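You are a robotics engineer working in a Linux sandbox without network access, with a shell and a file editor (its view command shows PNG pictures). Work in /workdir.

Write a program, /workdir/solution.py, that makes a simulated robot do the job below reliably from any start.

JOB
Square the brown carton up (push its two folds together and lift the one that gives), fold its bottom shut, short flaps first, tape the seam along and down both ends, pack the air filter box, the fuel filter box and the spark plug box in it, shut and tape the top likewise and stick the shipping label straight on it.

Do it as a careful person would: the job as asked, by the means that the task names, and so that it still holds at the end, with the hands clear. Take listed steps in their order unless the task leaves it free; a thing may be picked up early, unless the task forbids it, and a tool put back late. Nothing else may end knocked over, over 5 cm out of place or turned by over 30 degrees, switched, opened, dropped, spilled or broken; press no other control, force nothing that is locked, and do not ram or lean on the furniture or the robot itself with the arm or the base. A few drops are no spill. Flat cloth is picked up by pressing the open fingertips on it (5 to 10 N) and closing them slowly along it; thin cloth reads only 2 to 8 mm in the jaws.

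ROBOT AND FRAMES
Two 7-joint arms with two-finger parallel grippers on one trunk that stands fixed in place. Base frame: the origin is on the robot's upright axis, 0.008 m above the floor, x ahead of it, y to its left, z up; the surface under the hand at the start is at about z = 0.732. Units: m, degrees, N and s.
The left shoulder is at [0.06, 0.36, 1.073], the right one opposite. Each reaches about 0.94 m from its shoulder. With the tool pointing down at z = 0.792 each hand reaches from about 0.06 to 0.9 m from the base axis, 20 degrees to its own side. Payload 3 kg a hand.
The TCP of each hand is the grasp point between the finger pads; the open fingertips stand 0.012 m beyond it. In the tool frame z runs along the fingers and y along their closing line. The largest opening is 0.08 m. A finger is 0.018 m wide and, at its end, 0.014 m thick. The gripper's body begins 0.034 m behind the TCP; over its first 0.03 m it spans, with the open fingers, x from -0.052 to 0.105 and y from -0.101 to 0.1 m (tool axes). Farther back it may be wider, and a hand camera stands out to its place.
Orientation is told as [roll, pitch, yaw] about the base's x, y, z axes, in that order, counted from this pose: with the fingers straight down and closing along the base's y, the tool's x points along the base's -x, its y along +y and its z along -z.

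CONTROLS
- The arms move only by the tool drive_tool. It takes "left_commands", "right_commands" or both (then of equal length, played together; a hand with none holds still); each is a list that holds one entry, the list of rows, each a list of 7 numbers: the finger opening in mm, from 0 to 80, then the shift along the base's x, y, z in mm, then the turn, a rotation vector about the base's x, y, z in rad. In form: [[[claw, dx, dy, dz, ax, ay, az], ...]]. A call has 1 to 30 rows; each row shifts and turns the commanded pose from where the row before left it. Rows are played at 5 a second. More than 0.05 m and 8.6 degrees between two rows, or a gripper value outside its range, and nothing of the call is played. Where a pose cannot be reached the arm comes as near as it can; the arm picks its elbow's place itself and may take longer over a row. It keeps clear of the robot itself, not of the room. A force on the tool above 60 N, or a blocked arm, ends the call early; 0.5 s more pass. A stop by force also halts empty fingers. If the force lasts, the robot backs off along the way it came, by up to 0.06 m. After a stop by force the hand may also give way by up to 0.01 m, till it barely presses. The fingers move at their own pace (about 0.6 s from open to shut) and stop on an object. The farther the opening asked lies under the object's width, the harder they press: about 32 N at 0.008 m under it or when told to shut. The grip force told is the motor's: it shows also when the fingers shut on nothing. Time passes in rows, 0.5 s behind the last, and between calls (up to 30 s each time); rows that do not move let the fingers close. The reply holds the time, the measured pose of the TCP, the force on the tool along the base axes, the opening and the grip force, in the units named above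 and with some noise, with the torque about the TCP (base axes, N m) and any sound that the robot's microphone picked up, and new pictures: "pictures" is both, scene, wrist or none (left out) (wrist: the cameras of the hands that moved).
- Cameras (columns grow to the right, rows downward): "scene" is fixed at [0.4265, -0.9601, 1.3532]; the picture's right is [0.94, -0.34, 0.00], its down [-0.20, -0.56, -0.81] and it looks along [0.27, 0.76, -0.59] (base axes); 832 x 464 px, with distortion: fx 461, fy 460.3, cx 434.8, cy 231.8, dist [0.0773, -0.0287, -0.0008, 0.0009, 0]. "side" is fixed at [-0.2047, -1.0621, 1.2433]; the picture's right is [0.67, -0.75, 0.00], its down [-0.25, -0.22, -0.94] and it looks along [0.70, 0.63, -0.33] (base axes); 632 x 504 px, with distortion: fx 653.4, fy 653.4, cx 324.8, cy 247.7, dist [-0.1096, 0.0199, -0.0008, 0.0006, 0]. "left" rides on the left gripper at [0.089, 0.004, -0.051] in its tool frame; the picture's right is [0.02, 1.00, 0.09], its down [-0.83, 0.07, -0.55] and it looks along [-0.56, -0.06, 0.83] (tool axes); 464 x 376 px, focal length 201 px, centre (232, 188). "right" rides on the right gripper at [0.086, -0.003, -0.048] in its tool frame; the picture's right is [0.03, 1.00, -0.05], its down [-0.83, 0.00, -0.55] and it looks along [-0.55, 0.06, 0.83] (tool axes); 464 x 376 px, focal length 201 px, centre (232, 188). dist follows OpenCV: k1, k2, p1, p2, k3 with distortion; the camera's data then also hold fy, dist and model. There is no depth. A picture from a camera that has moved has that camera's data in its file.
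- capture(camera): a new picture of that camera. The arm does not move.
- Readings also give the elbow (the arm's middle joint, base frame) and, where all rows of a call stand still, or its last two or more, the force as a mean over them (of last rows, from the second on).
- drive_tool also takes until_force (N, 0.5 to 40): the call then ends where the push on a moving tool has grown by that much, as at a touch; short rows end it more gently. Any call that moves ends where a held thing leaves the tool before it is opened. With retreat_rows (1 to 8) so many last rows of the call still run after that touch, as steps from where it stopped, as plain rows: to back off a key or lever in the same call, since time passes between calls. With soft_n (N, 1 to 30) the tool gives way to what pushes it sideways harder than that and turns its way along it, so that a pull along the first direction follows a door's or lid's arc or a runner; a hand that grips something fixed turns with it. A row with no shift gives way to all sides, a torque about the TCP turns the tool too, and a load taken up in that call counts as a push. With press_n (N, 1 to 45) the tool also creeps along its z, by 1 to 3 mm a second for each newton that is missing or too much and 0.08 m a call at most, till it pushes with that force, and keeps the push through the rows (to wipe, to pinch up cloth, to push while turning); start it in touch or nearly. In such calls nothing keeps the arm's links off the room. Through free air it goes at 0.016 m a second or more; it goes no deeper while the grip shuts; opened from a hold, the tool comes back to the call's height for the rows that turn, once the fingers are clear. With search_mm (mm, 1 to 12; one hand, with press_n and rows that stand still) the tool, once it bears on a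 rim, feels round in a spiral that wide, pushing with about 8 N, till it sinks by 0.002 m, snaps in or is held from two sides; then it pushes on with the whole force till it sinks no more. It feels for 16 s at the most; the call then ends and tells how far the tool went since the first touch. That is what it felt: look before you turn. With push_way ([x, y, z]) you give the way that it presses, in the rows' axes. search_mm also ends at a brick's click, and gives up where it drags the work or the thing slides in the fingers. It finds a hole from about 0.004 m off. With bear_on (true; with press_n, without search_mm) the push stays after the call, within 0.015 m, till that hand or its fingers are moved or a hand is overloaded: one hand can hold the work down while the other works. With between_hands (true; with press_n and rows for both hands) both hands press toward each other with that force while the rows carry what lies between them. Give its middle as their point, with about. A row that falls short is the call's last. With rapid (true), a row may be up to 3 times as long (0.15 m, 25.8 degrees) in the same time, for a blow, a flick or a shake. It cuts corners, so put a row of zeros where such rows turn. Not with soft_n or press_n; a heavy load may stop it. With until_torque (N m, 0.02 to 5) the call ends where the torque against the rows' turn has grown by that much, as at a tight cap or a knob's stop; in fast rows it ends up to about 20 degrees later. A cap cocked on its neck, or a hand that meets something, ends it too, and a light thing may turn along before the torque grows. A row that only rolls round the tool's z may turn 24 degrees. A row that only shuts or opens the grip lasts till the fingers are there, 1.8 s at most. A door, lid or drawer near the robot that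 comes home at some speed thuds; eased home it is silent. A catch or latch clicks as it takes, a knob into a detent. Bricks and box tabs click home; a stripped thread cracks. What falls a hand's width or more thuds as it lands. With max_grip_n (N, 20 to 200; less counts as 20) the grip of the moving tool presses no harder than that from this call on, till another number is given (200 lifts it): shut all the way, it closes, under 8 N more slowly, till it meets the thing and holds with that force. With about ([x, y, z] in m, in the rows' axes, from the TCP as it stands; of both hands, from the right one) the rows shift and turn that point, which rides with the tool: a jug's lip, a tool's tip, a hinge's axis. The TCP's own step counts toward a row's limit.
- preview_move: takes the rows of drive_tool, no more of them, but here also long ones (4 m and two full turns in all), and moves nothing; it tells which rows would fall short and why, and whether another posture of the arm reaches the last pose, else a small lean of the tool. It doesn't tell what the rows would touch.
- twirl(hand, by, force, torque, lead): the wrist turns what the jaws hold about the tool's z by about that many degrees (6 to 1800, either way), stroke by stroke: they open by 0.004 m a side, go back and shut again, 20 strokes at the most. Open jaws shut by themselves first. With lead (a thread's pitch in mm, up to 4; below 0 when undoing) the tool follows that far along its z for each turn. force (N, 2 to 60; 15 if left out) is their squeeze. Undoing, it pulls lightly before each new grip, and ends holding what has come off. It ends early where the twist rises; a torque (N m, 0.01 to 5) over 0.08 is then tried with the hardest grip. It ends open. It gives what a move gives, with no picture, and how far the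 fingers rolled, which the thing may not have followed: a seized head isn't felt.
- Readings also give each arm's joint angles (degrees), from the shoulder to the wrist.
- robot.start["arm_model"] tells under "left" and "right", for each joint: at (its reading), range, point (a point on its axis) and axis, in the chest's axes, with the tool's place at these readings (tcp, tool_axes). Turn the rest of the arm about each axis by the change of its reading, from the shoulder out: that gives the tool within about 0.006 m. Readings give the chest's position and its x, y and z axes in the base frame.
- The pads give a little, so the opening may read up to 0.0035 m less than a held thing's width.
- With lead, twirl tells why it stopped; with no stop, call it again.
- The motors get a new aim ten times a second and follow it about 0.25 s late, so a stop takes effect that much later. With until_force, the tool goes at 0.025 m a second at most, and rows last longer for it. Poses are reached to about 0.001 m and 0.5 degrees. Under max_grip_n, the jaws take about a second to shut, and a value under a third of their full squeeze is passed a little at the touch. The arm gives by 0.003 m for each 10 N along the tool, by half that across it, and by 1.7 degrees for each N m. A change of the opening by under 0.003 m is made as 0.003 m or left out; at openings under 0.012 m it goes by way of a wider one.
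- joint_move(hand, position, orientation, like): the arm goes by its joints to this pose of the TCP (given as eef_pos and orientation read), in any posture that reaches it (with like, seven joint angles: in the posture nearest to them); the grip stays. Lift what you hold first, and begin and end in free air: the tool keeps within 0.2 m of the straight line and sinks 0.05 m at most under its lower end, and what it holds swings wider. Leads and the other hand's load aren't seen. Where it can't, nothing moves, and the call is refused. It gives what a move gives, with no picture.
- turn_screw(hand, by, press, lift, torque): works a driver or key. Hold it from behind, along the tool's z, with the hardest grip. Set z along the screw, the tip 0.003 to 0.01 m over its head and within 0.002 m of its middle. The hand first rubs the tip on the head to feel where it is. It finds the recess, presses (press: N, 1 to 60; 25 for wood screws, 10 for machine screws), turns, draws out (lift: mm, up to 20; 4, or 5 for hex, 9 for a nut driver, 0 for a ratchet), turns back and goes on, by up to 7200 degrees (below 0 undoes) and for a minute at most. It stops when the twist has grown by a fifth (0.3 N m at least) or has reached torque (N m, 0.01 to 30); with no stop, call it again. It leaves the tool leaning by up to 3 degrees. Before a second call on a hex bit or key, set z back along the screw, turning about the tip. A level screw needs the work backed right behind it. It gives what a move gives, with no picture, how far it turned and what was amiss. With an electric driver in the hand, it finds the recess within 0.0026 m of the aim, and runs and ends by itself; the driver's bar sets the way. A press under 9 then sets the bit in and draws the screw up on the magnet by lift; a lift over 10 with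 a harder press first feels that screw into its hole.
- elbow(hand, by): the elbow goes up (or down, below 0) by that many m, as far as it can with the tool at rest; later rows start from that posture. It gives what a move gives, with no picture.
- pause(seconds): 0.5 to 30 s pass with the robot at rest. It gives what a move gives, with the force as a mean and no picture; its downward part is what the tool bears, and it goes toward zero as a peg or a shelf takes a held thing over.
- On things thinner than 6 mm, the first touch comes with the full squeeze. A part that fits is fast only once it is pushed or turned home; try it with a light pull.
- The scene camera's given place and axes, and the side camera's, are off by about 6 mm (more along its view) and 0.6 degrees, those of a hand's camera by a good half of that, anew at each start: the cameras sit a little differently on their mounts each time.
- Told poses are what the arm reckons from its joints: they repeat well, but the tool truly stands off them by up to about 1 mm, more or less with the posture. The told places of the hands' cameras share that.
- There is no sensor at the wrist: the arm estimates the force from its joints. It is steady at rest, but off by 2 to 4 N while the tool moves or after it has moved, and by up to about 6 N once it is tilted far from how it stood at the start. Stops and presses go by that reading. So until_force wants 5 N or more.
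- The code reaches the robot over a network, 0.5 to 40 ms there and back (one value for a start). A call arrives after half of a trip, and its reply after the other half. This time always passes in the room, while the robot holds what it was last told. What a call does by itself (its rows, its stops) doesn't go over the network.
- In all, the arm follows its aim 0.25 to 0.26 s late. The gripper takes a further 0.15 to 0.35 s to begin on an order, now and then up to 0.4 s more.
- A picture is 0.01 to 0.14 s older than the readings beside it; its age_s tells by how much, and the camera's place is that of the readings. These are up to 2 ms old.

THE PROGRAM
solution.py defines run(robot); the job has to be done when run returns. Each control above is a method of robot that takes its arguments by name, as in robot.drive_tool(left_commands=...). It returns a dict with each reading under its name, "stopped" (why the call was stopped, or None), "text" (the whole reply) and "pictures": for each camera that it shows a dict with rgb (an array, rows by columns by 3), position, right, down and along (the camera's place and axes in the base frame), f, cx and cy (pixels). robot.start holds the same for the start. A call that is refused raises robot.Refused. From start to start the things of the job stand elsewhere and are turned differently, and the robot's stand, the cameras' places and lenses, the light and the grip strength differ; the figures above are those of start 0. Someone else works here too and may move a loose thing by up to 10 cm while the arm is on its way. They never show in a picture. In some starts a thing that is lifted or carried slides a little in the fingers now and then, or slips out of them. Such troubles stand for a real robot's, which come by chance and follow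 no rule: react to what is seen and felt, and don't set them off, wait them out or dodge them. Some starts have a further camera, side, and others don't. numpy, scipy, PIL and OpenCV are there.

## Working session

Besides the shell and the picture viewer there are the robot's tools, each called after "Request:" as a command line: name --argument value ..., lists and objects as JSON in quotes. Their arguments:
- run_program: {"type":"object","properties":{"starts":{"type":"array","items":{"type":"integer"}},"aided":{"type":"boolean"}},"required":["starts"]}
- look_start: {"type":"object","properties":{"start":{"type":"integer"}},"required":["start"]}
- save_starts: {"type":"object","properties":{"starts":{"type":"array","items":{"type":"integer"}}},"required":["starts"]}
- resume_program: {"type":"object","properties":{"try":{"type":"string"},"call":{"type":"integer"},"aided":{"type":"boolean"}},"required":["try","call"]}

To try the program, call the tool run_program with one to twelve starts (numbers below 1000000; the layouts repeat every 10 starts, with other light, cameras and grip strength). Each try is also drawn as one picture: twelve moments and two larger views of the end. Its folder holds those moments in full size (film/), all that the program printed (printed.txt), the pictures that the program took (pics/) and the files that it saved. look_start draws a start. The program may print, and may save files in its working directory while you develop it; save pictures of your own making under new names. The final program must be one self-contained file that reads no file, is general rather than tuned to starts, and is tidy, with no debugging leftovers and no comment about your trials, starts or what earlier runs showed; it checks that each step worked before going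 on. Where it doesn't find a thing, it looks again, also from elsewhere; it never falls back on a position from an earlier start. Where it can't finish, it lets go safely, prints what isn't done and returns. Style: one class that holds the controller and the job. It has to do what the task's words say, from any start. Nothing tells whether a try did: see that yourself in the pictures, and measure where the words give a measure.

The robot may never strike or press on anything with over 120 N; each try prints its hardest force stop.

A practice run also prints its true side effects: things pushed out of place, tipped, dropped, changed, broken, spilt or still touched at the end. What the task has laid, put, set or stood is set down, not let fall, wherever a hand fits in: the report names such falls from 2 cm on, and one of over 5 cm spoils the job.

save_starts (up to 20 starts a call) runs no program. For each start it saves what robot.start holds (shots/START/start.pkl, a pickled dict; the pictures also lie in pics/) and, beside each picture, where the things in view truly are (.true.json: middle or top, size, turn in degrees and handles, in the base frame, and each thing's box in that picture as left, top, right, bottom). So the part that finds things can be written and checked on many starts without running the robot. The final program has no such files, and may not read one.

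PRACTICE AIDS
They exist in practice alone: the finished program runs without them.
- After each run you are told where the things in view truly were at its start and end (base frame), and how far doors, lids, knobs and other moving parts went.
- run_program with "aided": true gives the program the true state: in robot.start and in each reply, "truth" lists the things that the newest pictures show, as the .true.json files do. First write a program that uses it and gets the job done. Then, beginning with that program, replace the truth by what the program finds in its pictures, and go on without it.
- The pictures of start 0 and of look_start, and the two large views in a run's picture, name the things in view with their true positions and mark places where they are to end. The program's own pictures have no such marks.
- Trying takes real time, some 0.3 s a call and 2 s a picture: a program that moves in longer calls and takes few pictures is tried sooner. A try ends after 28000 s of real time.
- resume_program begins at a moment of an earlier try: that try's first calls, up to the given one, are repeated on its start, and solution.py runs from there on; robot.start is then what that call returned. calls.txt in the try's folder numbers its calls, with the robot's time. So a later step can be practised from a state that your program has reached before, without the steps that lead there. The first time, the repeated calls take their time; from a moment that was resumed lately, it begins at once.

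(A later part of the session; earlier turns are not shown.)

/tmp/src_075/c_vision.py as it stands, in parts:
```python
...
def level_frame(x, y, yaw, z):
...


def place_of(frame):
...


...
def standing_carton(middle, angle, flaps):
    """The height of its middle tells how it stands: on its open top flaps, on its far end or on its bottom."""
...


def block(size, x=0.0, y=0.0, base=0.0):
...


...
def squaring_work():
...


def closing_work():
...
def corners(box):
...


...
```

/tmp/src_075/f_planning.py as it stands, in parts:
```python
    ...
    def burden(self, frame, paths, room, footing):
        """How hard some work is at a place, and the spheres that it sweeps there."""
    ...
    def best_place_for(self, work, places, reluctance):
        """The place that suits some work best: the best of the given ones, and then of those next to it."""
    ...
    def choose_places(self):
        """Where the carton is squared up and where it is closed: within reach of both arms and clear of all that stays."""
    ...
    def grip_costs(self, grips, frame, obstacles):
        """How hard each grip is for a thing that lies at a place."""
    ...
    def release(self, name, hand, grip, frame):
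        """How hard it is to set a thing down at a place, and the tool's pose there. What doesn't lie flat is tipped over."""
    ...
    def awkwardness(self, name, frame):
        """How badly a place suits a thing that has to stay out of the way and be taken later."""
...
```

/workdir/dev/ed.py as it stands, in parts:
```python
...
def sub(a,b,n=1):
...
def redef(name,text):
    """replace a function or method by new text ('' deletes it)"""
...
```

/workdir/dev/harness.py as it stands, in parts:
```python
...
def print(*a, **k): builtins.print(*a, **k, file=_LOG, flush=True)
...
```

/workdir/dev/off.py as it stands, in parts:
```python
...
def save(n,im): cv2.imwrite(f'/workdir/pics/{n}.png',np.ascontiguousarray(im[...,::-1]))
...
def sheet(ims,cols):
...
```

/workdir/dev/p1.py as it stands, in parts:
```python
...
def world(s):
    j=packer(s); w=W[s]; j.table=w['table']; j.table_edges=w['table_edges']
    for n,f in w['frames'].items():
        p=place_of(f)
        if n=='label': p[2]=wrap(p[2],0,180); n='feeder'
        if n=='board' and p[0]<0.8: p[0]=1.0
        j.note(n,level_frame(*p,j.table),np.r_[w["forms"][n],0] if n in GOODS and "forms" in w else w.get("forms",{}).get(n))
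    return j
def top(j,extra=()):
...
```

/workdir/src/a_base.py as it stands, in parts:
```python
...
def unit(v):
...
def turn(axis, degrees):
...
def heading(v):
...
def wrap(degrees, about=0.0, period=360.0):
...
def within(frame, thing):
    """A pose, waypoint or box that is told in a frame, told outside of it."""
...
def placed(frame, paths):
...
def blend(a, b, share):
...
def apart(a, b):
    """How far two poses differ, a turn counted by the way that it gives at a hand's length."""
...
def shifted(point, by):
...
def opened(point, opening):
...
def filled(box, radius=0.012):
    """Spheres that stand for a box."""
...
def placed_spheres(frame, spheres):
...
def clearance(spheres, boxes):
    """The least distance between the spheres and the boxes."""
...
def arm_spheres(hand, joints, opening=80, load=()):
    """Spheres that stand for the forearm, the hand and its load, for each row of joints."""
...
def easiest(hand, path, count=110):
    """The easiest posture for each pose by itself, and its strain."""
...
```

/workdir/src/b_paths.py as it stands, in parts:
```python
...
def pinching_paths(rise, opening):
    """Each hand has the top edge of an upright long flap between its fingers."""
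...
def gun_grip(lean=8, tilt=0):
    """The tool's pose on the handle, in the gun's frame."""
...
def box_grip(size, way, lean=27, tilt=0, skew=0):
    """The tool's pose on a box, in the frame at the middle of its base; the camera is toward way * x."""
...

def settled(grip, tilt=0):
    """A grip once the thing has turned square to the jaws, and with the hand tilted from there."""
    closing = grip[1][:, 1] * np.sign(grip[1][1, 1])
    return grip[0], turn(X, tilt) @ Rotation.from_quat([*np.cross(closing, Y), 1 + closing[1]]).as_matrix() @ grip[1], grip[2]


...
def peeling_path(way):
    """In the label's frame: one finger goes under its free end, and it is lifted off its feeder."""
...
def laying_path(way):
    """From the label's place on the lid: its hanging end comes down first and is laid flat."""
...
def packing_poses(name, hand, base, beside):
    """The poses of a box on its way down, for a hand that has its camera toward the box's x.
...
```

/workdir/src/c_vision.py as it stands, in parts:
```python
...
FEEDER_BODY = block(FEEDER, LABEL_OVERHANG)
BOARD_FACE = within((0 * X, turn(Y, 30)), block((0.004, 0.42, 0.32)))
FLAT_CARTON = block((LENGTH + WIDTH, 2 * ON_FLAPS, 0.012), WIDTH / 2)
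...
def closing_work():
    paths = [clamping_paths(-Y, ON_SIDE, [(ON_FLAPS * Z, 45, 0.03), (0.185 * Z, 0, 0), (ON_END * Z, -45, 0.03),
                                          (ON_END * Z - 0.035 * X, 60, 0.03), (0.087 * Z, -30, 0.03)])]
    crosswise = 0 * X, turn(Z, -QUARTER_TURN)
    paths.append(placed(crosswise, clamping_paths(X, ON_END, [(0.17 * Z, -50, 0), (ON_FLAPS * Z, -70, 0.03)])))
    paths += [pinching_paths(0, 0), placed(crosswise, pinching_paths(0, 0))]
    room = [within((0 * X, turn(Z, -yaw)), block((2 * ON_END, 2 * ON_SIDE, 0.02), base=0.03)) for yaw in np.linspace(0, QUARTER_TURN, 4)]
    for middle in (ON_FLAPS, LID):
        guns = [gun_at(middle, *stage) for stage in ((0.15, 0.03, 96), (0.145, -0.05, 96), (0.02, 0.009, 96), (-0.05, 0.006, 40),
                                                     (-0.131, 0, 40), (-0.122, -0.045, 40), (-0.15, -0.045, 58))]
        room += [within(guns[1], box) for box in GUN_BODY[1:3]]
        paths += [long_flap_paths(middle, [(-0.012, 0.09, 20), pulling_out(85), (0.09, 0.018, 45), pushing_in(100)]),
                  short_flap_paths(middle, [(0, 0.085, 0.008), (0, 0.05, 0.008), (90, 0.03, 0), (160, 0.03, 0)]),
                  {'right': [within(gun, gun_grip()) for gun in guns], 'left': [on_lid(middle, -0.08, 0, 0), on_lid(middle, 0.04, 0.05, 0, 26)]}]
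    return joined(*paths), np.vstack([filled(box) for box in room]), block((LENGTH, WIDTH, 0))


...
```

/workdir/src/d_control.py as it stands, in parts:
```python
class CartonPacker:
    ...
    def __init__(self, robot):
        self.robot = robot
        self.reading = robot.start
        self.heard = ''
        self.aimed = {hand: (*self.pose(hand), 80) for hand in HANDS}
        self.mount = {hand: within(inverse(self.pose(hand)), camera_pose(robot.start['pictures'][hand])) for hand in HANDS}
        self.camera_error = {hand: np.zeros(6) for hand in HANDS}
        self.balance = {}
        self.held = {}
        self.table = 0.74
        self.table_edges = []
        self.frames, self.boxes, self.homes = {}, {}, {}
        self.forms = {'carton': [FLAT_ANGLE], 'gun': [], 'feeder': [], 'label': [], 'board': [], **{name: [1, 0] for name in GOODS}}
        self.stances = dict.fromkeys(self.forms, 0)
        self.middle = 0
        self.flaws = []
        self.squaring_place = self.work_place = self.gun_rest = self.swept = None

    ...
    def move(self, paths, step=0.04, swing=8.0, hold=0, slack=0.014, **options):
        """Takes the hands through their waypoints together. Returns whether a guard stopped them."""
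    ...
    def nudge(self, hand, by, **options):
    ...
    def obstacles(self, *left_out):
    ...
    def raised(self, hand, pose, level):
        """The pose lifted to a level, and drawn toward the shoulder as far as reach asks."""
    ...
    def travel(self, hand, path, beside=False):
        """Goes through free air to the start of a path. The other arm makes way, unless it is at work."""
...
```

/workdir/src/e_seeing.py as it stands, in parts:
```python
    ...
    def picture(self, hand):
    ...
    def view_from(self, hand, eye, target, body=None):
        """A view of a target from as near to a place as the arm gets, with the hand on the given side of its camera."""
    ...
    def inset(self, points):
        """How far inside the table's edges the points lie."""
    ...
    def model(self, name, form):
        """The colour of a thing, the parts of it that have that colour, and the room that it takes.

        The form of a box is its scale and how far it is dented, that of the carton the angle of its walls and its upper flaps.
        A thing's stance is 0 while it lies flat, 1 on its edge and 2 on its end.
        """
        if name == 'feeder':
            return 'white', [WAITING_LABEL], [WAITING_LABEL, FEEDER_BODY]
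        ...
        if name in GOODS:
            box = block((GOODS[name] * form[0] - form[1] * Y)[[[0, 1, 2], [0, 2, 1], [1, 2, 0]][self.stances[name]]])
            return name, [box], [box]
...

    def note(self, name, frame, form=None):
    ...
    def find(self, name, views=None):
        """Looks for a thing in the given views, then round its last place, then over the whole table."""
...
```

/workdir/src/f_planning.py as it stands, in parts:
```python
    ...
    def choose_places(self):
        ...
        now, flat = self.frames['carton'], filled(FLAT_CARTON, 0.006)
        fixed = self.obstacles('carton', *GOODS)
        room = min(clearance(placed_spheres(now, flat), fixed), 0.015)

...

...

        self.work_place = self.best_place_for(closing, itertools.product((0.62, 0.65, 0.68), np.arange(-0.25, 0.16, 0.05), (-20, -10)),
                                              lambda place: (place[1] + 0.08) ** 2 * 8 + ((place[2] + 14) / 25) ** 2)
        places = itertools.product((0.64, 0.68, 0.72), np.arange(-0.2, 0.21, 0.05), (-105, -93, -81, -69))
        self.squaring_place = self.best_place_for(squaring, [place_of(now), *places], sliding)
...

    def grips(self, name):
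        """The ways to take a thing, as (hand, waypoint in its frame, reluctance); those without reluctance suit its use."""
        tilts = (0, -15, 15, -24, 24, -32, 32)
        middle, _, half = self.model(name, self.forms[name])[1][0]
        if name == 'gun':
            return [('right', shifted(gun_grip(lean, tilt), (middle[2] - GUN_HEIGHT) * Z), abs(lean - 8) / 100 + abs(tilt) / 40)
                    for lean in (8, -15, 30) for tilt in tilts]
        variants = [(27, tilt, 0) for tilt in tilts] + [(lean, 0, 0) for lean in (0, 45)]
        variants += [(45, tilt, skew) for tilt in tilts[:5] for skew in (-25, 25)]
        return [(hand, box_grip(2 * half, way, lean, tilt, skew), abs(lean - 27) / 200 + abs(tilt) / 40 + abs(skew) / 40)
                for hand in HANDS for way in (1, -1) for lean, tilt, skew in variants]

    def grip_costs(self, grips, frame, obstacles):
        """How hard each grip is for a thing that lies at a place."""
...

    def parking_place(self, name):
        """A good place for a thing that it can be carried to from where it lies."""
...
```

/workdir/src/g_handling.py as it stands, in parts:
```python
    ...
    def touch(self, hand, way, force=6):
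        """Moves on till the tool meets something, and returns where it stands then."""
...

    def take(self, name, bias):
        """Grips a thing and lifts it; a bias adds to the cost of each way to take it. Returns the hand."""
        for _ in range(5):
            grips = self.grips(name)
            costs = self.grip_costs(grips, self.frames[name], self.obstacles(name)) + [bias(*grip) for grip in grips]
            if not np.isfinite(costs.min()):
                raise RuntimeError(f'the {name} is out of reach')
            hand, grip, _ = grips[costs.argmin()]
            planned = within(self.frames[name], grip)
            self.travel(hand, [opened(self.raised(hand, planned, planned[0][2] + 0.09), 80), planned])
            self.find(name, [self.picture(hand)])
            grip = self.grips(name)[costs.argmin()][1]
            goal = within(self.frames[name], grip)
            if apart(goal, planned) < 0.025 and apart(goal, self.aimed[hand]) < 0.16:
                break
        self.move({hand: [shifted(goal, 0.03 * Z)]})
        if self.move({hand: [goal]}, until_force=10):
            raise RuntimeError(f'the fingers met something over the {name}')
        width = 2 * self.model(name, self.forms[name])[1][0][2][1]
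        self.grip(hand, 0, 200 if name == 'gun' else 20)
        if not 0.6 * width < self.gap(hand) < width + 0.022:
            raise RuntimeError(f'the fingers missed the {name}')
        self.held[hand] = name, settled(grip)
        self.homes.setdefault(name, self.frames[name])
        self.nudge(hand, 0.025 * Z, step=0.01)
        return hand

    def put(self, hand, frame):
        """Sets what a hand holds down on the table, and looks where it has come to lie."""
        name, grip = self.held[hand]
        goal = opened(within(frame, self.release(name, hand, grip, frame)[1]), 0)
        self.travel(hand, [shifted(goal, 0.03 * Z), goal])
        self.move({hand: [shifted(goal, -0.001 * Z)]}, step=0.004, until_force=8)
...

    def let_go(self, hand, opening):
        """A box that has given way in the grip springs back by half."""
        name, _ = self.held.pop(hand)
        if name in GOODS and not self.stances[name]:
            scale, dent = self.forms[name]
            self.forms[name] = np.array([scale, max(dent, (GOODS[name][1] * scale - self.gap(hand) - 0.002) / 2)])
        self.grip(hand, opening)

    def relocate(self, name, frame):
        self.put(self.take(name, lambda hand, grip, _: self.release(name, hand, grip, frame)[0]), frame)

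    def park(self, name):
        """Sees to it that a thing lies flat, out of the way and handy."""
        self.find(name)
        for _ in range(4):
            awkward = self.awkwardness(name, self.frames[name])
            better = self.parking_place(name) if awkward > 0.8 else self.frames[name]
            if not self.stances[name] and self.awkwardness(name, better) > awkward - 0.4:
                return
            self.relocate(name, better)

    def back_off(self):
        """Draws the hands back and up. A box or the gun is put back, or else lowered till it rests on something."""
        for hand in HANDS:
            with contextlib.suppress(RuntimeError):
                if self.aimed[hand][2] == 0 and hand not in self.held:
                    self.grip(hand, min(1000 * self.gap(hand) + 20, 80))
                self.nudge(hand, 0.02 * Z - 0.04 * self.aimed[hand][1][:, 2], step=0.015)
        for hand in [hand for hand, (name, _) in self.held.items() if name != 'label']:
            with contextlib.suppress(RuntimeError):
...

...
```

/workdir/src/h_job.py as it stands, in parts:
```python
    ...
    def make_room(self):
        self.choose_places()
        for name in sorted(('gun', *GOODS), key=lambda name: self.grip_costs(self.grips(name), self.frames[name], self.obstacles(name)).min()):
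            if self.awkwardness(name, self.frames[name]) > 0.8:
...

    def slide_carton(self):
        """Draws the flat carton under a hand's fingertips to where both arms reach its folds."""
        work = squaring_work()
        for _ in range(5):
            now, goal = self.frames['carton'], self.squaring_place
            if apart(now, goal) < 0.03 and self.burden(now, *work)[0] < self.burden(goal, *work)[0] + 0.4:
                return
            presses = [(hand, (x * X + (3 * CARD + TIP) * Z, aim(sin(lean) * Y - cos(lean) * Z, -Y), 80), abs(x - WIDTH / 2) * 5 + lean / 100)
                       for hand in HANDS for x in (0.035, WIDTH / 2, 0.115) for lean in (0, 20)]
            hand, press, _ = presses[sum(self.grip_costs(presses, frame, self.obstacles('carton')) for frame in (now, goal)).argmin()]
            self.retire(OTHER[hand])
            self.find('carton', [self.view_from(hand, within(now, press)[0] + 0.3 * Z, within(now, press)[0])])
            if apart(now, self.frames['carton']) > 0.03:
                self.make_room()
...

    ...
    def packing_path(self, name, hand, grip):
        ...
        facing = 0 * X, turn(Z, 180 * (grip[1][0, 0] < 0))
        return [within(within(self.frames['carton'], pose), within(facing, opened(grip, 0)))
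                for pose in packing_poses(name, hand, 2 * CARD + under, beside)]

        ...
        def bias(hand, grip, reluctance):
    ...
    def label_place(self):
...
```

View /workdir/pics/o.png

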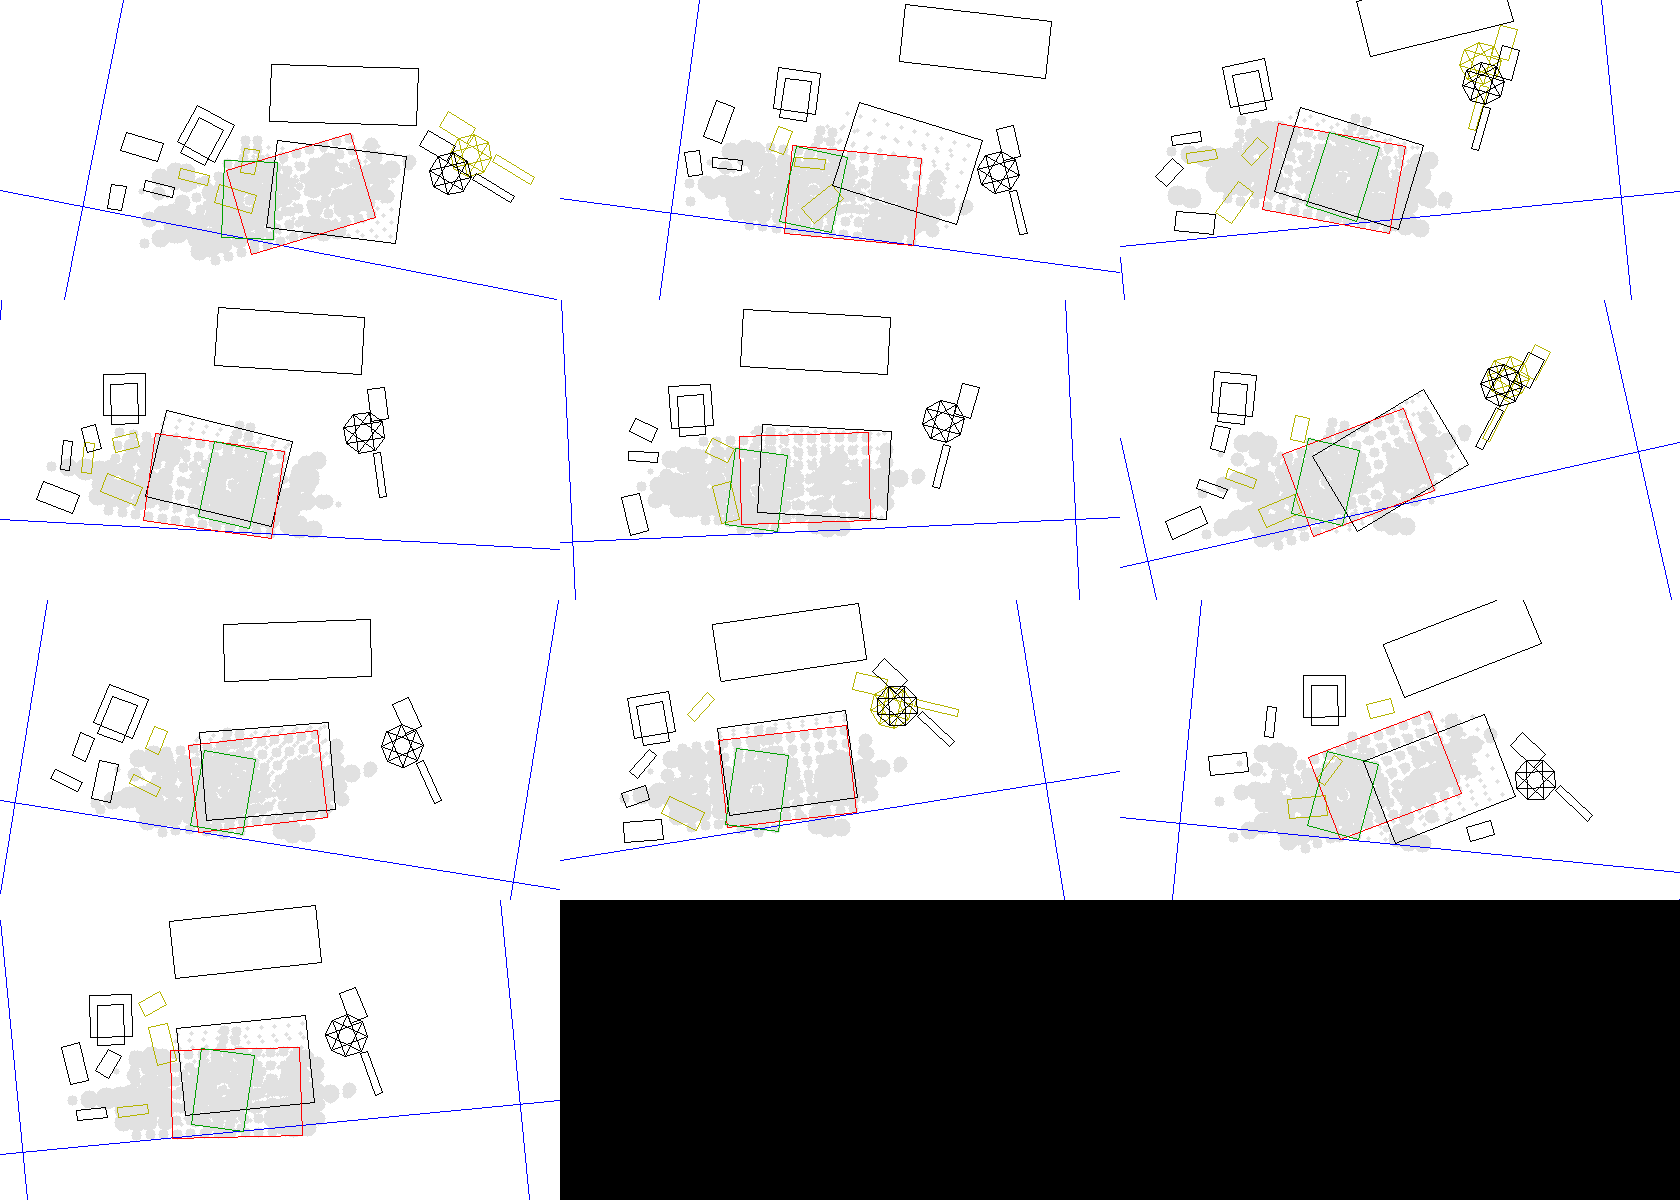

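```bash
cd /workdir; python3 - <<'E'
import re,glob,collections
for f in sorted(glob.glob('runs/0[5-7]*/log.txt')):
    D=collections.defaultdict(list)
    for l in open(f):
        m=re.match(r'  \[(\d+)\] (spark |air fi|fuel f) v\[([\d, ]+)\] \[([^\]]*)\] \[[^\]]*\] \[ *([\d.]+)[^\]]*\] true .* scale ([\d.]+)',l)
        if m: D[m[2][:3]].append(f"{'*' if ',' in m[3] else ''}{(float(m[5])-float(m[6]))*100:.1f}")
    if sum(map(len,D.values()))>8: print(f[5:16],*[k+': '+' '.join(v[:6]) for k,v in D.items()],sep=' | ')
E
```

```text
064_start20 | spa: *2.1 *2.1 *-1.9 0.1 *-2.9 0.1 | air: *-1.6 *-0.6 *-2.6 0.4 *-5.6 0.4 | fue: *-0.9 *-1.9 *-1.9 -2.9 *-9.9
064_start21 | spa: *1.1 *-0.9 *-1.9 -2.9 -2.9 | air: *1.3 *0.3 *-1.7 -2.7 -2.7 | fue: *0.1 *-1.9 *-1.9 0.1 0.1
064_start23 | spa: *-0.2 *-0.2 *-2.2 -4.2 -4.2 *-1.2 | air: *0.1 *-1.9 *-1.9 -3.9 -3.9 *-0.9 | fue: *-1.4 *-5.4 *-4.4 -5.4 -4.4 *-1.4
064_start25 | spa: *-1.9 *0.1 *0.1 2.1 1.1 *-0.9 | air: *-0.4 *-0.4 *-0.4 0.6 0.6 *-1.4 | fue: *-0.7 *0.3 *-1.7 1.3 1.3 *-0.7
076_start30 | spa: *2.1 *2.1 *0.1 -1.9 *-0.9 -0.9 | air: *-2.6 *-1.6 *-0.6 -1.6 -0.6 | fue: *0.1 *-1.9 *-0.9 -0.9 *-0.9 -0.9
076_start31 | spa: *1.1 *-0.9 *-1.9 -0.9 -1.9 *-0.9 | air: *1.3 *-1.7 *-0.7 -0.7 -2.7 *-2.7 | fue: *1.1 *-0.9 *-0.9 -1.9 -4.9 *-3.9
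076_start32 | spa: *-3.3 *-3.3 *-2.3 -0.3 -1.3 *-2.3 | air: *-1.5 *-1.5 *-0.5 -0.5 -0.5 | fue: *-1.3 *-2.3 *-1.3 -0.3 -0.3
```

```bash
cd /workdir; cat > dev/p5.py <<'E'
__name__='x'
exec(open('/workdir/dev/p1.py').read())
for s in range(10):
    j=world(s); left=list(GOODS); out=[]
    while left:
        best=[]
        for n in left:
            size=GOODS[n]*j.forms[n][0]
            G=[(h,box_grip(size,w,l),abs(l-27)/200) for h in HANDS for w in (1,-1) for l in (27,0,45,-15)]
            c=j.grip_costs(G,j.frames[n],j.obstacles(n)); c0=j.grip_costs(G,j.frames[n],[])
            k=c.argmin(); p=j.frames[n][0]
            best.append((c.min(),n,f"{n[:3]} {G[k][0][0]}{(27,0,45,-15)[k%4]} c{c.min():.2f} free{c0.min():.2f}"+(f" at {np.round(place_of(j.frames[n]),2)} dL{np.linalg.norm((p-SHOULDER['left'])[:2]):.3f} relL{wrap(place_of(j.frames[n])[2]-heading(p-SHOULDER['left']),0,180):.0f} dR{np.linalg.norm((p-SHOULDER['right'])[:2]):.3f} relR{wrap(place_of(j.frames[n])[2]-heading(p-SHOULDER['right']),0,180):.0f}" if c.min()>0.4 else '')))
        c,n,t=min(best); out.append(t); left.remove(n); j.boxes.pop(n)
    print(s,*out,sep=' | ')
E
python3 dev/p5.py
```

```text
0 | air l27 c0.00 free0.00 | fue r0 c1.17 free0.00 at [  0.74  -0.16 -10.39] dL0.857 relL27 dR0.706 relR-27 | spa r0 c6.90 free0.00 at [ 0.69 -0.   76.8 ] dL0.732 relL-73 dR0.727 relR48
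1 | air r27 c0.00 free0.00 | spa r27 c0.00 free0.00 | fue r27 c0.00 free0.00
2 | air l27 c0.00 free0.00 | spa l27 c0.00 free0.00 | fue l27 c0.11 free0.11
3 | spa l27 c0.00 free0.00 | air l27 c0.00 free0.00 | fue l0 c2.06 free0.00 at [  0.79   0.19 -75.36] dL0.752 relL-62 dR0.916 relR68
4 | air r27 c0.00 free0.00 | spa l27 c0.00 free0.00 | fue l27 c0.00 free0.00
5 | air l27 c0.00 free0.00 | fue l27 c0.00 free0.00 | spa l27 c0.00 free0.00
6 | air l27 c0.00 free0.00 | spa l27 c0.00 free0.00 | fue l0 c2.10 free0.00 at [  0.8    0.1  -21.15] dL0.783 relL-2 dR0.872 relR-53
7 | fue l27 c0.00 free0.00 | air l27 c0.00 free0.00 | spa l27 cinf freeinf at [  0.89   0.15 -41.68] dL0.861 relL-27 dR0.976 relR-73
8 | air r27 c0.00 free0.00 | spa r27 c0.00 free0.00 | fue l27 cinf freeinf at [  0.89  -0.2  -74.28] dL0.999 relL-41 dR0.846 relR-86
9 | spa l27 c0.00 free0.00 | air l27 c0.00 free0.00 | fue l27 cinf freeinf at [  0.9    0.11 -60.33] dL0.878 relL-44 dR0.967 relR-90
```

```bash
cd /workdir; cp -r src /tmp/src_082; cat > /tmp/e1.py <<'E'
exec(open('/workdir/dev/ed.py').read())
redef('box_grip', '''
def box_grip(size, way, lean=27):
    """The tool's pose on a box, in the frame at the middle of its base; the camera is toward way * x."""
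    return (way * min(0.0006 * lean, size[0] / 2 - 0.014) * X + (size[2] - 0.004) * Z,
            aim(way * sin(lean) * X - cos(lean) * Z, way * X), min(1000 * size[1] + 22, 80))


def pressing(point, yaw, lean, opening):
    """The fingertips' lower edge on a point."""
    axes = turn(Z, yaw) @ aim(sin(lean) * X - cos(lean) * Z, X)
    return point - axes @ [-TIP_HALF * np.sign(lean), 0, TIP], axes, opening
''')
sub("**{name: [1, 0] for name in GOODS}}", "**{name: [1] for name in GOODS}}")
sub("        self.held = {}\n        self.table = 0.74", "        self.held, self.squeezes = {}, {'gun': 0}\n        self.table = 0.74")
sub("The form of a box is its scale and how far it is dented, that of", "The form of a box is its scale, that of")
sub("block((GOODS[name] * form[0] - form[1] * Y)[[[0, 1, 2], [0, 2, 1], [1, 2, 0]][self.stances[name]]])", "block(form[0] * GOODS[name][[[0, 1, 2], [0, 2, 1], [1, 2, 0]][self.stances[name]]])")
redef('grips', '''
    def grips(self, name):
        """The ways to take a thing, as (hand, waypoint in its frame, reluctance); those without reluctance suit its use."""
        middle, _, half = self.model(name, self.forms[name])[1][0]
        if name == 'gun':
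            return [('right', shifted(gun_grip(lean, tilt), (middle[2] - GUN_HEIGHT) * Z), abs(lean - 8) / 100 + abs(tilt) / 40)
                    for lean in (8, -15, 30) for tilt in (0, -15, 15, -24, 24, -32, 32)]
        return [(hand, box_grip(2 * half, way, lean), abs(lean - 27) / 200) for hand in HANDS for way in (1, -1) for lean in (27, 0, 45)]

    def handiness(self, name, frame):
        """The cost of the easiest grip on a thing that lies at a place."""
        return self.grip_costs(self.grips(name), frame, self.obstacles(name)).min()
''')
sub('''    def parking_place(self, name):''','''    def handy_place(self, name):
        """A place near by where a box can be gripped, and that it can slide to."""
        now, own = self.frames[name], filled(self.model(name, self.forms[name])[2][0])

        def cost(shift):
            way = np.vstack([placed_spheres(shifted(now, share * shift), own) for share in (0.4, 0.7, 1)])
            room = min(clearance(way, self.obstacles(name)), self.inset(way[:, :3]).min())
            return (max(self.handiness(name, shifted(now, share * shift)) for share in (0.8, 1))
                    + (max(0.02 - room, 0) / 0.012) ** 2 + 3 * np.linalg.norm(shift))

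        return shifted(now, min((far * turn(Z, yaw) @ X for far in (0.04, 0.07, 0.1, 0.14) for yaw in range(0, 360, 15)), key=cost))

    def parking_place(self, name):''')
redef('take', '''
    def take(self, name, bias):
        """Grips a thing and lifts it; a bias adds to the cost of each way to take it. Returns the hand.

        The jaws shut to about 3 mm under a box's width, which holds it without crushing it.
        """
        width = 2000 * self.model(name, self.forms[name])[1][0][2][1]
        self.squeezes.setdefault(name, 0.985 * width - 1.9)
        for _ in range(5):
            grips = self.grips(name)
            costs = self.grip_costs(grips, self.frames[name], self.obstacles(name)) + [bias(*grip) for grip in grips]
            if costs.min() > 6:
                raise RuntimeError(f'the {name} cannot be got at')
            hand, grip, _ = grips[costs.argmin()]
            planned = within(self.frames[name], grip)
            self.travel(hand, [opened(self.raised(hand, planned, planned[0][2] + 0.09), 80), planned])
            self.find(name, [self.picture(hand)])
            grip = self.grips(name)[costs.argmin()][1]
            goal = within(self.frames[name], grip)
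            if apart(goal, planned) < 0.025 and apart(goal, self.aimed[hand]) < 0.16:
                break
        self.move({hand: [shifted(goal, 0.03 * Z)]})
        if self.move({hand: [goal]}, until_force=10):
            raise RuntimeError(f'the fingers met something over the {name}')
        self.grip(hand, self.squeezes[name], 200 if name == 'gun' else 20)
        if self.reading[hand + '_grasp_force'] < 1 or not 0.6 * width < 1000 * self.gap(hand) < width + 22:
            raise RuntimeError(f'the fingers missed the {name}')
        self.held[hand] = name, settled(grip)
        self.homes.setdefault(name, self.frames[name])
        self.nudge(hand, 0.025 * Z, step=0.01)
        return hand
''')
sub("self.release(name, hand, grip, frame)[1]), 0)", "self.release(name, hand, grip, frame)[1]), self.aimed[hand][2])")
redef('let_go', '''
    def let_go(self, hand, opening):
        del self.held[hand]
        self.grip(hand, opening)

    def drag(self, name, goal, presses, force):
        """Slides a thing toward a place under the fingertips of one hand, unless it has been moved meanwhile."""
        now = self.frames[name]
        hand, press, _ = presses[sum(self.grip_costs(presses, frame, self.obstacles(name)) for frame in (now, goal)).argmin()]
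        self.find(name, [self.view_from(hand, within(now, press)[0] + 0.26 * Z, within(now, press)[0])])
        if apart(now, self.frames[name]) > 0.03:
            return False
        path = [within(blend(self.frames[name], goal, share), press) for share in np.linspace(0, 1, 6)]
        self.travel(hand, [shifted(path[0], 0.02 * Z)] + path)
        depth = self.touch(hand, -0.03 * Z, force)[2] - path[0][0][2] - 0.002
        self.move({hand: [shifted(point, depth * Z) for point in path]}, step=0.01, swing=2)
        self.nudge(hand, 0.04 * Z, step=0.01)
        self.note(name, goal)
        self.find(name, [self.view_from(hand, path[-1][0] + 0.26 * Z, path[-1][0])])
        return True
''')
redef('park', '''
    def park(self, name):
        """Sees to it that a thing lies flat, out of the way and handy."""
        self.find(name)
        for _ in range(5):
            now = self.frames[name]
            if name in GOODS and self.handiness(name, now) > 0.8:
                goal, half = self.handy_place(name), self.boxes[name][0][2]
                spot = unit(now[0] - goal[0]) @ now[1] * (half[1] - 0.009) + 2 * half[2] * Z
                self.drag(name, goal, [(hand, pressing(spot, yaw, lean, 0), lean / 100)
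                                       for hand in HANDS for yaw in range(0, 360, 15) for lean in (0, 20, 32)], 5)
                continue
            awkward = self.awkwardness(name, now)
            better = self.parking_place(name) if awkward > 0.8 else now
            if not self.stances[name] and self.awkwardness(name, better) > awkward - 0.4:
                return
            self.relocate(name, better)
''')
sub("if self.aimed[hand][2] == 0 and hand not in self.held:", "if self.aimed[hand][2] in self.squeezes.values() and hand not in self.held:")
sub("key=lambda name: self.grip_costs(self.grips(name), self.frames[name], self.obstacles(name)).min()):", "key=lambda name: self.handiness(name, self.frames[name])):")
redef('slide_carton', '''
    def slide_carton(self):
        """Draws the flat carton to where both arms reach its folds."""
        work = squaring_work()
        presses = [(hand, pressing(x * X + 3 * CARD * Z, 90, lean, 80), abs(x - WIDTH / 2) * 5 + lean / 100)
                   for hand in HANDS for x in (0.035, WIDTH / 2, 0.115) for lean in (0, 20)]
        for _ in range(5):
            now, goal = self.frames['carton'], self.squaring_place
            if apart(now, goal) < 0.03 and self.burden(now, *work)[0] < self.burden(goal, *work)[0] + 0.4:
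                return
            if not self.drag('carton', goal, presses, 8):
                self.make_room()
''')
sub("within(facing, opened(grip, 0))", "within(facing, opened(grip, self.squeezes[name]))")
E
python3 /tmp/e1.py; sed -i 's/np.r_\[w\["forms"\]\[n\],0\] if n in GOODS and "forms" in w else //' dev/p1.py
cat > dev/p6.py <<'E'
__name__='x'
exec(open('/workdir/dev/p1.py').read())
for s in range(10):
    j=world(s); out=[]
    for n in sorted(GOODS,key=lambda n:j.handiness(n,j.frames[n])):
        now=j.frames[n]
        if j.handiness(n,now)>0.8:
            t=time.time(); goal=j.handy_place(n); half=j.boxes[n][0][2]
            spot = unit(now[0] - goal[0]) @ now[1] * (half[1] - 0.009) + 2 * half[2] * Z
            K=[(hand,yaw,lean) for hand in HANDS for yaw in range(0, 360, 15) for lean in (0, 20, 32,-20)]
            P=[(h, pressing(spot, y, l, 0), abs(l) / 100) for h,y,l in K]
            c=sum(j.grip_costs(P,f,j.obstacles(n)) for f in (now,goal))
            out.append(f'{n[:3]} shift {(goal[0]-now[0])[:2]} then {j.handiness(n,goal):.2f} press {K[c.argmin()]} {c.min():.2f} {time.time()-t:.1f}s')
        j.boxes.pop(n)
    print(s,*out,sep=' | ')
E
python3 dev/p6.py
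```

```text
0 | fue shift [-0.035 -0.02 ] then 0.00 press ('right', 0, 0) 0.00 1.8s | spa shift [-0.087 -0.05 ] then 0.00 press ('right', 285, 0) 0.00 1.7s
1
2
3 | fue shift [-0.049  0.049] then 0.00 press ('left', 210, 0) 0.00 1.7s
4
5
6 | fue shift [-0.07  0.  ] then 0.00 press ('left', 45, 0) 0.05 1.7s
7 | spa shift [-0.035 -0.02 ] then 0.78 press ('left', 60, 32) 2.78 1.8s
8 | fue shift [-0.068 -0.018] then 0.00 press ('right', 75, 32) 0.64 1.7s
9 | fue shift [-0.14  0.  ] then 0.70 press ('left', 0, 0) inf 1.7s
```

```bash
cd /workdir; cat > /tmp/e2.py <<'E'
exec(open('/workdir/dev/ed.py').read())
sub('''                goal, half = self.handy_place(name), self.boxes[name][0][2]
                spot = unit(now[0] - goal[0]) @ now[1] * (half[1] - 0.009) + 2 * half[2] * Z
                self.drag(name, goal, [(hand, pressing(spot, yaw, lean, 0), lean / 100)
                                       for hand in HANDS for yaw in range(0, 360, 15) for lean in (0, 20, 32)], 5)
''','''                goal = self.handy_place(name)
                self.drag(name, goal, box_presses(self.boxes[name][0][2], unit(goal[0] - now[0]) @ now[1]), 5)
''')
sub('''def settled(grip''','''def box_presses(half, way):
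    """The ways to draw a box along by its top, as (hand, waypoint, reluctance); it is pressed toward its rear, lest it roll."""
    return [(hand, pressing(np.array([end * (half[0] - 0.014), -way[1] * (half[1] - 0.01), 2 * half[2]]), yaw, lean, 0), lean / 100 + abs(end) / 5)
            for hand in HANDS for end in (0, -1, 1) for yaw in range(0, 360, 15) for lean in (0, 20, 32)]


def settled(grip''')
E
python3 /tmp/e2.py
cat > dev/p6.py <<'E'
__name__='x'
exec(open('/workdir/dev/p1.py').read())
for s in range(10):
    j=world(s); out=[]
    for n in sorted(GOODS,key=lambda n:j.handiness(n,j.frames[n])):
        now=j.frames[n]
        if j.handiness(n,now)>0.8:
            t=time.time(); goal=j.handy_place(n); half=j.boxes[n][0][2]
            K=[(hand,e,yaw,lean) for hand in HANDS for e in (0,-1,1) for yaw in range(0, 360, 15) for lean in (0, 20, 32)]
            P=box_presses(half,unit(goal[0] - now[0]) @ now[1])
            c=sum(j.grip_costs(P,f,j.obstacles(n)) for f in (now,goal))
            out.append(f'{n[:3]} shift {(goal[0]-now[0])[:2]} then {j.handiness(n,goal):.2f} press {K[c.argmin()]} {c.min():.2f} {time.time()-t:.1f}s')
        j.boxes.pop(n)
    print(s,*out,sep=' | ')
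# packing strain by work place, as is and mirrored
j=world(2); size=GOODS['spark plug box']
for hand in HANDS:
  for m in (1,-1):
    print(hand,m)
    for x in (0.62,0.66,0.70):
        row=[]
        for y in (-0.25,-0.17,-0.09,0,0.08):
            F=level_frame(x,y,-12,j.table)
            st=[(0,0.18,0)]+[(m*0.103*sin(t),0.012+0.03+t/1200,m*t) for t in range(0,-29,-7)]
            path=[within(within(F,(a*X+z*Z,turn(Y,-t)@turn(Z,-90*SIDE[hand]))),box_grip(size,1)) for a,z,t in st]
            q,s=easiest(hand,path); ok=np.isfinite(s)
            B=[within(F,b) for b in standing_carton(LID,90,(-55,0,-55,0))]
            row.append(f'{s.max():5.2f}/{clearance(arm_spheres(hand,q[ok],28),B)*1000 if ok.any() else 0:3.0f}')
        print(x,*row)
E
python3 dev/p6.py
```

```text
0 | fue shift [-0.035 -0.02 ] then 0.00 press ('right', 0, 210, 0) 0.00 2.1s | spa shift [-0.087 -0.05 ] then 0.00 press ('right', 0, 285, 0) 0.00 2.0s
1
2
3 | fue shift [-0.049  0.049] then 0.00 press ('left', 0, 255, 0) 0.00 2.0s
4
5
6 | fue shift [-0.07  0.  ] then 0.00 press ('left', 0, 45, 0) 0.00 2.0s
7 | spa shift [-0.035 -0.02 ] then 0.78 press ('left', -1, 90, 32) 1.88 2.0s
8 | fue shift [-0.068 -0.018] then 0.00 press ('right', 0, 75, 32) 0.64 2.0s
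9 | fue shift [-0.14  0.  ] then 0.70 press ('left', -1, 60, 32) 1.19 2.0s
left 1
0.62   inf/  3  0.18/  2  0.01/  2  0.00/  2  0.00/  2
0.66   inf/  0   inf/  2  0.04/  2  0.00/  2  0.00/  2
0.7   inf/  0   inf/  5   inf/  2  0.00/  2  0.00/  2
left -1
0.62  0.21/-40  0.01/-40  0.00/-28  0.02/ -9  0.00/ -9
0.66   inf/  0  0.03/-40  0.00/-35  0.00/-16  0.01/ -9
0.7   inf/  0  0.62/-40  0.00/-39  0.00/-25  0.00/-12
right 1
0.62  0.00/  2  0.00/  2  0.00/  2  0.02/  2  0.12/  2
0.66  0.00/  2  0.00/  2  0.00/  2  0.04/  2  0.22/  2
0.7  0.00/  2  0.00/  2  0.01/  2  0.10/  2  0.44/  2
right -1
0.62  0.00/  2  0.00/  2  0.00/  2  0.02/-14  0.11/-40
0.66  0.01/  2  0.01/  2  0.00/ -6  0.03/-23  0.14/-40
0.7  0.00/ -2  0.00/ -9  0.00/-22  0.05/-40  0.20/-39
```

```bash
cd /workdir; cat > /tmp/e3.py <<'E'
exec(open('/workdir/dev/ed.py').read())
sub('''    paths += [pinching_paths(0, 0), placed(crosswise, pinching_paths(0, 0))]
''','''    paths += [pinching_paths(0, 0), placed(crosswise, pinching_paths(0, 0))]
    stowing = shifted(packing_poses('spark plug box', 'left', 0.01, 0)[-1], 0.012 * X)
    paths.append({'left': [within(stowing, box_grip(GOODS['spark plug box'], 1))]})
''')
sub('''BOARD_FACE = ''','''PEELING_ROOM = block((0.17, 0.07, 0.1), -LABEL[0] / 2 - 0.085)
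BOARD_FACE = ''')
sub('''        self.work_place = self.best_place_for(closing, itertools.product((0.62, 0.65, 0.68), np.arange(-0.25, 0.16, 0.05), (-20, -10)),
                                              lambda place: (place[1] + 0.08) ** 2 * 8 + ((place[2] + 14) / 25) ** 2)
''','''        def standing(place):
            gap = clearance(peeling, [within(level_frame(*place, self.table), block((LENGTH, WIDTH, 2 * LID)))])
            return (place[1] + 0.08) ** 2 * 8 + ((place[2] + 14) / 25) ** 2 + (max(0.015 - gap, 0) / 0.015) ** 2

        self.work_place = self.best_place_for(closing, itertools.product((0.62, 0.65, 0.68), np.arange(-0.25, 0.16, 0.05), (-20, -10)), standing)
''')
sub('''        fixed = self.obstacles('carton', *GOODS)
''','''        fixed, peeling = self.obstacles('carton', *GOODS), filled(within(self.frames['feeder'], PEELING_ROOM))
''')
E
python3 /tmp/e3.py
cat > dev/p7.py <<'E'
__name__='x'
exec(open('/workdir/dev/p1.py').read())
from multiprocessing import Pool
def f(s):
    j=world(s); j.choose_places(); o=f"{s} work {np.round(place_of(j.work_place),3)} {j.burden(j.work_place,*closing_work())[0]:.2f} sq {j.burden(j.squaring_place,*squaring_work())[0]:.2f} "
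    old=[]
    for n in sorted(('gun',*GOODS),key=lambda n:j.handiness(n,j.frames[n])):
        for _ in range(5):
            now=j.frames[n]
            if n in GOODS and j.handiness(n,now)>0.8: old+=j.boxes[n]; j.note(n,j.handy_place(n)); o+=f'{n[:3]}~ '; continue
            a=j.awkwardness(n,now); b=j.parking_place(n) if a>0.8 else now
            if j.awkwardness(n,b)>a-0.4: break
            old+=j.boxes[n]; j.note(n,b); o+=f'{n[:3]}> '
        o+=f'{a:.1f} '
    im=top(j,old+[within(j.frames['feeder'],PEELING_ROOM)])
    for n in GOODS: j.boxes.pop(n)
    j.middle=LID; j.note('carton',j.work_place,[90]*5)
    o+='label '+' '.join('/'.join(f"{j.grip_costs([(h,p,0) for p in path],fr,j.obstacles(n)).max():.1f}" for n,fr,path in (('feeder',j.frames['feeder'],peeling_path(w)),('carton',j.label_place(),laying_path(w)))) for h in HANDS for w in (1,-1))
    return o,im
R=Pool(5).map(f,range(10)) if 0 else [f(s) for s in range(10)]
for o,_ in R: print(o)
save('o',sheet([i for _,i in R],3))
E
timeout 580 python3 dev/p7.py
```

```text
0 work [ 0.628 -0.162 -2.5  ] 1.27 sq 0.16 air> 0.0 gun> 0.0 fue~ fue> 0.0 spa~ spa> 0.4 label 0.5/0.0 0.5/0.0 0.0/0.0 0.0/0.0
1 work [  0.642   0.038 -10.   ] 3.36 sq 0.03 0.0 air> 0.0 spa> 0.0 fue> 0.0 label inf/0.0 inf/0.0 0.0/0.0 0.0/0.0
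2 work [  0.68   -0.037 -12.5  ] 0.53 sq 0.10 air> 0.0 spa> 0.0 fue> 0.0 gun> 0.0 label 0.1/0.0 0.0/0.0 inf/0.0 inf/0.1
3 work [  0.672  -0.075 -12.5  ] 0.44 sq 0.04 spa> 0.0 0.0 air> 0.0 fue~ fue> 0.0 label 0.0/0.0 0.0/0.0 inf/0.0 inf/0.1
4 work [ 0.657 -0.012 -7.5  ] 0.47 sq 0.11 air> 0.0 0.0 0.0 fue> 0.0 label 0.0/0.0 0.0/0.0 inf/0.1 inf/0.0
5 work [  0.68   -0.037 -12.5  ] 1.44 sq 0.02 air> 0.0 fue> 0.0 spa> 0.0 gun> 0.0 label 0.2/0.0 0.2/0.0 inf/0.0 inf/0.1
6 work [  0.65   -0.088 -10.   ] 0.45 sq 0.04 0.4 0.0 spa> 0.0 fue~ fue> 0.0 label 0.3/0.0 0.0/0.0 inf/0.0 inf/0.1
7 work [ 0.657 -0.013 -7.5  ] 1.31 sq 0.03 0.4 air> 0.0 gun> 0.0 spa~ spa> 0.0 label 0.0/0.0 0.0/0.0 inf/0.1 inf/0.1
8 work [  0.628  -0.15  -12.5  ] 0.50 sq 0.04 air> 0.0 spa> 0.0 0.0 fue~ fue> 0.0 label 0.0/0.0 0.1/0.1 0.1/0.1 0.2/0.1
9 work [ 0.657 -0.087 -7.5  ] 0.58 sq 0.04 spa> 0.0 air> 0.0 0.0 fue~ fue> 0.0 label 0.1/0.1 0.1/0.0 inf/0.1 inf/0.1
```

```bash
cd /workdir; cat > dev/p8.py <<'E'
__name__='x'
exec(open('/workdir/dev/p1.py').read())
j=world(1); paths,room,footing=closing_work(); peeling=filled(within(j.frames['feeder'], PEELING_ROOM))
print(place_of(j.frames['feeder']))
for yaw in (-20,-10,0):
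  print('yaw',yaw)
  for x in (0.60,0.625,0.65,0.675):
    row=[]
    for y in (-0.3,-0.25,-0.2,-0.15,-0.1,-0.05,0,0.04,0.08):
        F=level_frame(x,y,yaw,j.table); sw=[placed_spheres(F,room)]; st={}
        for h,p in placed(F,paths).items():
            q,s=easiest(h,p,40); st[h]=s; sw.append(arm_spheres(h,q[np.isfinite(s)]).reshape(-1,4))
        k=max(HANDS,key=lambda h:st[h].max())
        row.append(f"{k[0]}{st[k].argmax():<2d}{min(st[k].max(),9.9):4.1f} c{min(clearance(np.vstack(sw),j.obstacles('carton',*GOODS))*1000,99):3.0f} e{min(j.inset(corners(within(F,footing))).min()*1000,99):3.0f} p{min(99,1000*clearance(peeling,[within(F,block((LENGTH,WIDTH,2*LID)))])):3.0f}")
    print(x,*row,sep='|')
E
python3 dev/p8.py
```

```text
[ 0.915 -0.124 -7.751]
yaw -20
0.6|l8  9.9 c 30 e-46 p 99|l9  9.9 c 39 e-52 p 69|l9  9.9 c 57 e-59 p 22|r36 0.7 c 59 e-65 p-25|r36 0.8 c 35 e-72 p-30|r36 9.9 c 39 e-78 p-18|r21 9.9 c 46 e-85 p -1|r21 9.9 c 58 e-90 p 13|r21 9.9 c 80 e-95 p 37
0.625|l2  9.9 c 28 e-21 p 99|l9  9.9 c 31 e-27 p 60|l9  9.9 c 50 e-34 p 13|l9  1.3 c 41 e-40 p-34|r36 0.5 c 20 e-47 p-54|r36 0.7 c 22 e-53 p-42|r22 9.9 c 29 e-60 p-25|r21 9.9 c 39 e-65 p-10|r21 9.9 c 67 e-70 p 29
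0.65|l2  9.9 c 28 e  4 p 99|l2  9.9 c 28 e -3 p 52|l9  9.9 c 46 e -9 p  5|l9  9.9 c 31 e-16 p-42|l6  0.6 c 18 e-22 p-64|l6  0.6 c 17 e-29 p-64|r36 0.8 c 18 e-35 p-41|r21 9.9 c 28 e-40 p -3|r13 9.9 c 53 e-46 p 34
0.675|l0  9.9 c 27 e 29 p 90|l2  9.9 c 28 e 22 p 43|l2  9.9 c 43 e 16 p -4|l9  9.9 c 20 e  9 p-51|l9  9.9 c -2 e  3 p-64|l6  0.5 c  4 e -4 p-64|r36 0.6 c 17 e-10 p-36|r13 9.9 c 20 e-16 p -2|r13 9.9 c 44 e-21 p 36
yaw -10
0.6|l9  9.9 c 28 e-35 p 99|l9  9.9 c 29 e-42 p 58|r36 1.3 c 50 e-48 p  9|r36 0.7 c 33 e-55 p-33|r36 0.5 c 33 e-61 p-26|r36 0.3 c 38 e-68 p-17|r36 0.3 c 47 e-74 p -8|r6  0.5 c 70 e-80 p  7|r36 0.6 c 99 e-85 p 45
0.625|l9  9.9 c 28 e-10 p 99|l9  9.9 c 29 e-17 p 54|l9  9.9 c 45 e-23 p  5|r36 0.5 c 23 e-30 p-45|r36 0.4 c 19 e-36 p-49|r6  0.5 c 22 e-43 p-42|r6  0.5 c 30 e-50 p-33|r6  0.5 c 58 e-55 p  7|r16 9.9 c 88 e-60 p 46
0.65|l8  9.9 c 30 e 14 p 99|l9  9.9 c 32 e  8 p 50|l9  9.9 c 39 e  1 p  0|l9  9.9 c 17 e -5 p-49|r6  0.4 c 17 e-12 p-64|r6  0.4 c 17 e-18 p-64|r6  0.4 c 25 e-25 p-28|r16 9.9 c 45 e-30 p 10|r13 9.9 c 79 e-35 p 50
0.675|l8  9.9 c 17 e 39 p 95|l8  9.9 c 36 e 33 p 45|l9  9.9 c 29 e 26 p -4|l9  9.9 c -2 e 20 p-53|l9  0.9 c -3 e 13 p-64|r6  9.9 c  4 e  7 p-64|r6  9.9 c 17 e  0 p-25|r6  9.9 c 40 e -5 p 14|r6  9.9 c 69 e-10 p 54
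yaw 0
0.6|l9  9.9 c 22 e-41 p 91|l9  9.9 c 41 e-47 p 43|r21 1.9 c 38 e-54 p -7|r36 0.8 c 31 e-60 p-25|r36 0.8 c 33 e-67 p-25|r36 0.5 c 38 e-73 p-22|r6  0.4 c 66 e-80 p-18|r6  0.4 c 97 e-85 p 22|r6  0.4 c 99 e-90 p 62
0.625|l9  9.9 c 11 e-16 p 88|l9  9.9 c 28 e-23 p 38|l9  9.9 c 27 e-29 p-12|r36 0.8 c 18 e-36 p-50|r36 0.6 c 19 e-42 p-50|r6  0.5 c 23 e-49 p-45|r6  9.9 c 53 e-55 p-18|r6  9.9 c 81 e-60 p 22|r6  9.9 c 85 e-66 p 62
0.65|l9  9.9 c  6 e  9 p 84|l9  9.9 c 22 e  2 p 35|l9  9.9 c 17 e -4 p-12|r6  9.9 c 17 e-11 p-57|r6  9.9 c 17 e-17 p-64|r6  9.9 c 19 e-24 p-64|r6  9.9 c 41 e-30 p-18|r6  9.9 c 58 e-36 p 22|r6  9.9 c 63 e-41 p 62
0.675|l8  9.9 c  6 e 34 p 81|l9  9.9 c 18 e 27 p 33|l9  9.9 c 12 e 20 p-17|l9  9.9 c -5 e 14 p-62|r6  9.9 c -3 e  7 p-64|r6  9.9 c  5 e  1 p-64|r6  9.9 c 39 e -6 p-18|r6  9.9 c 38 e-11 p 22|r6  9.9 c 42 e-16 p 62
```

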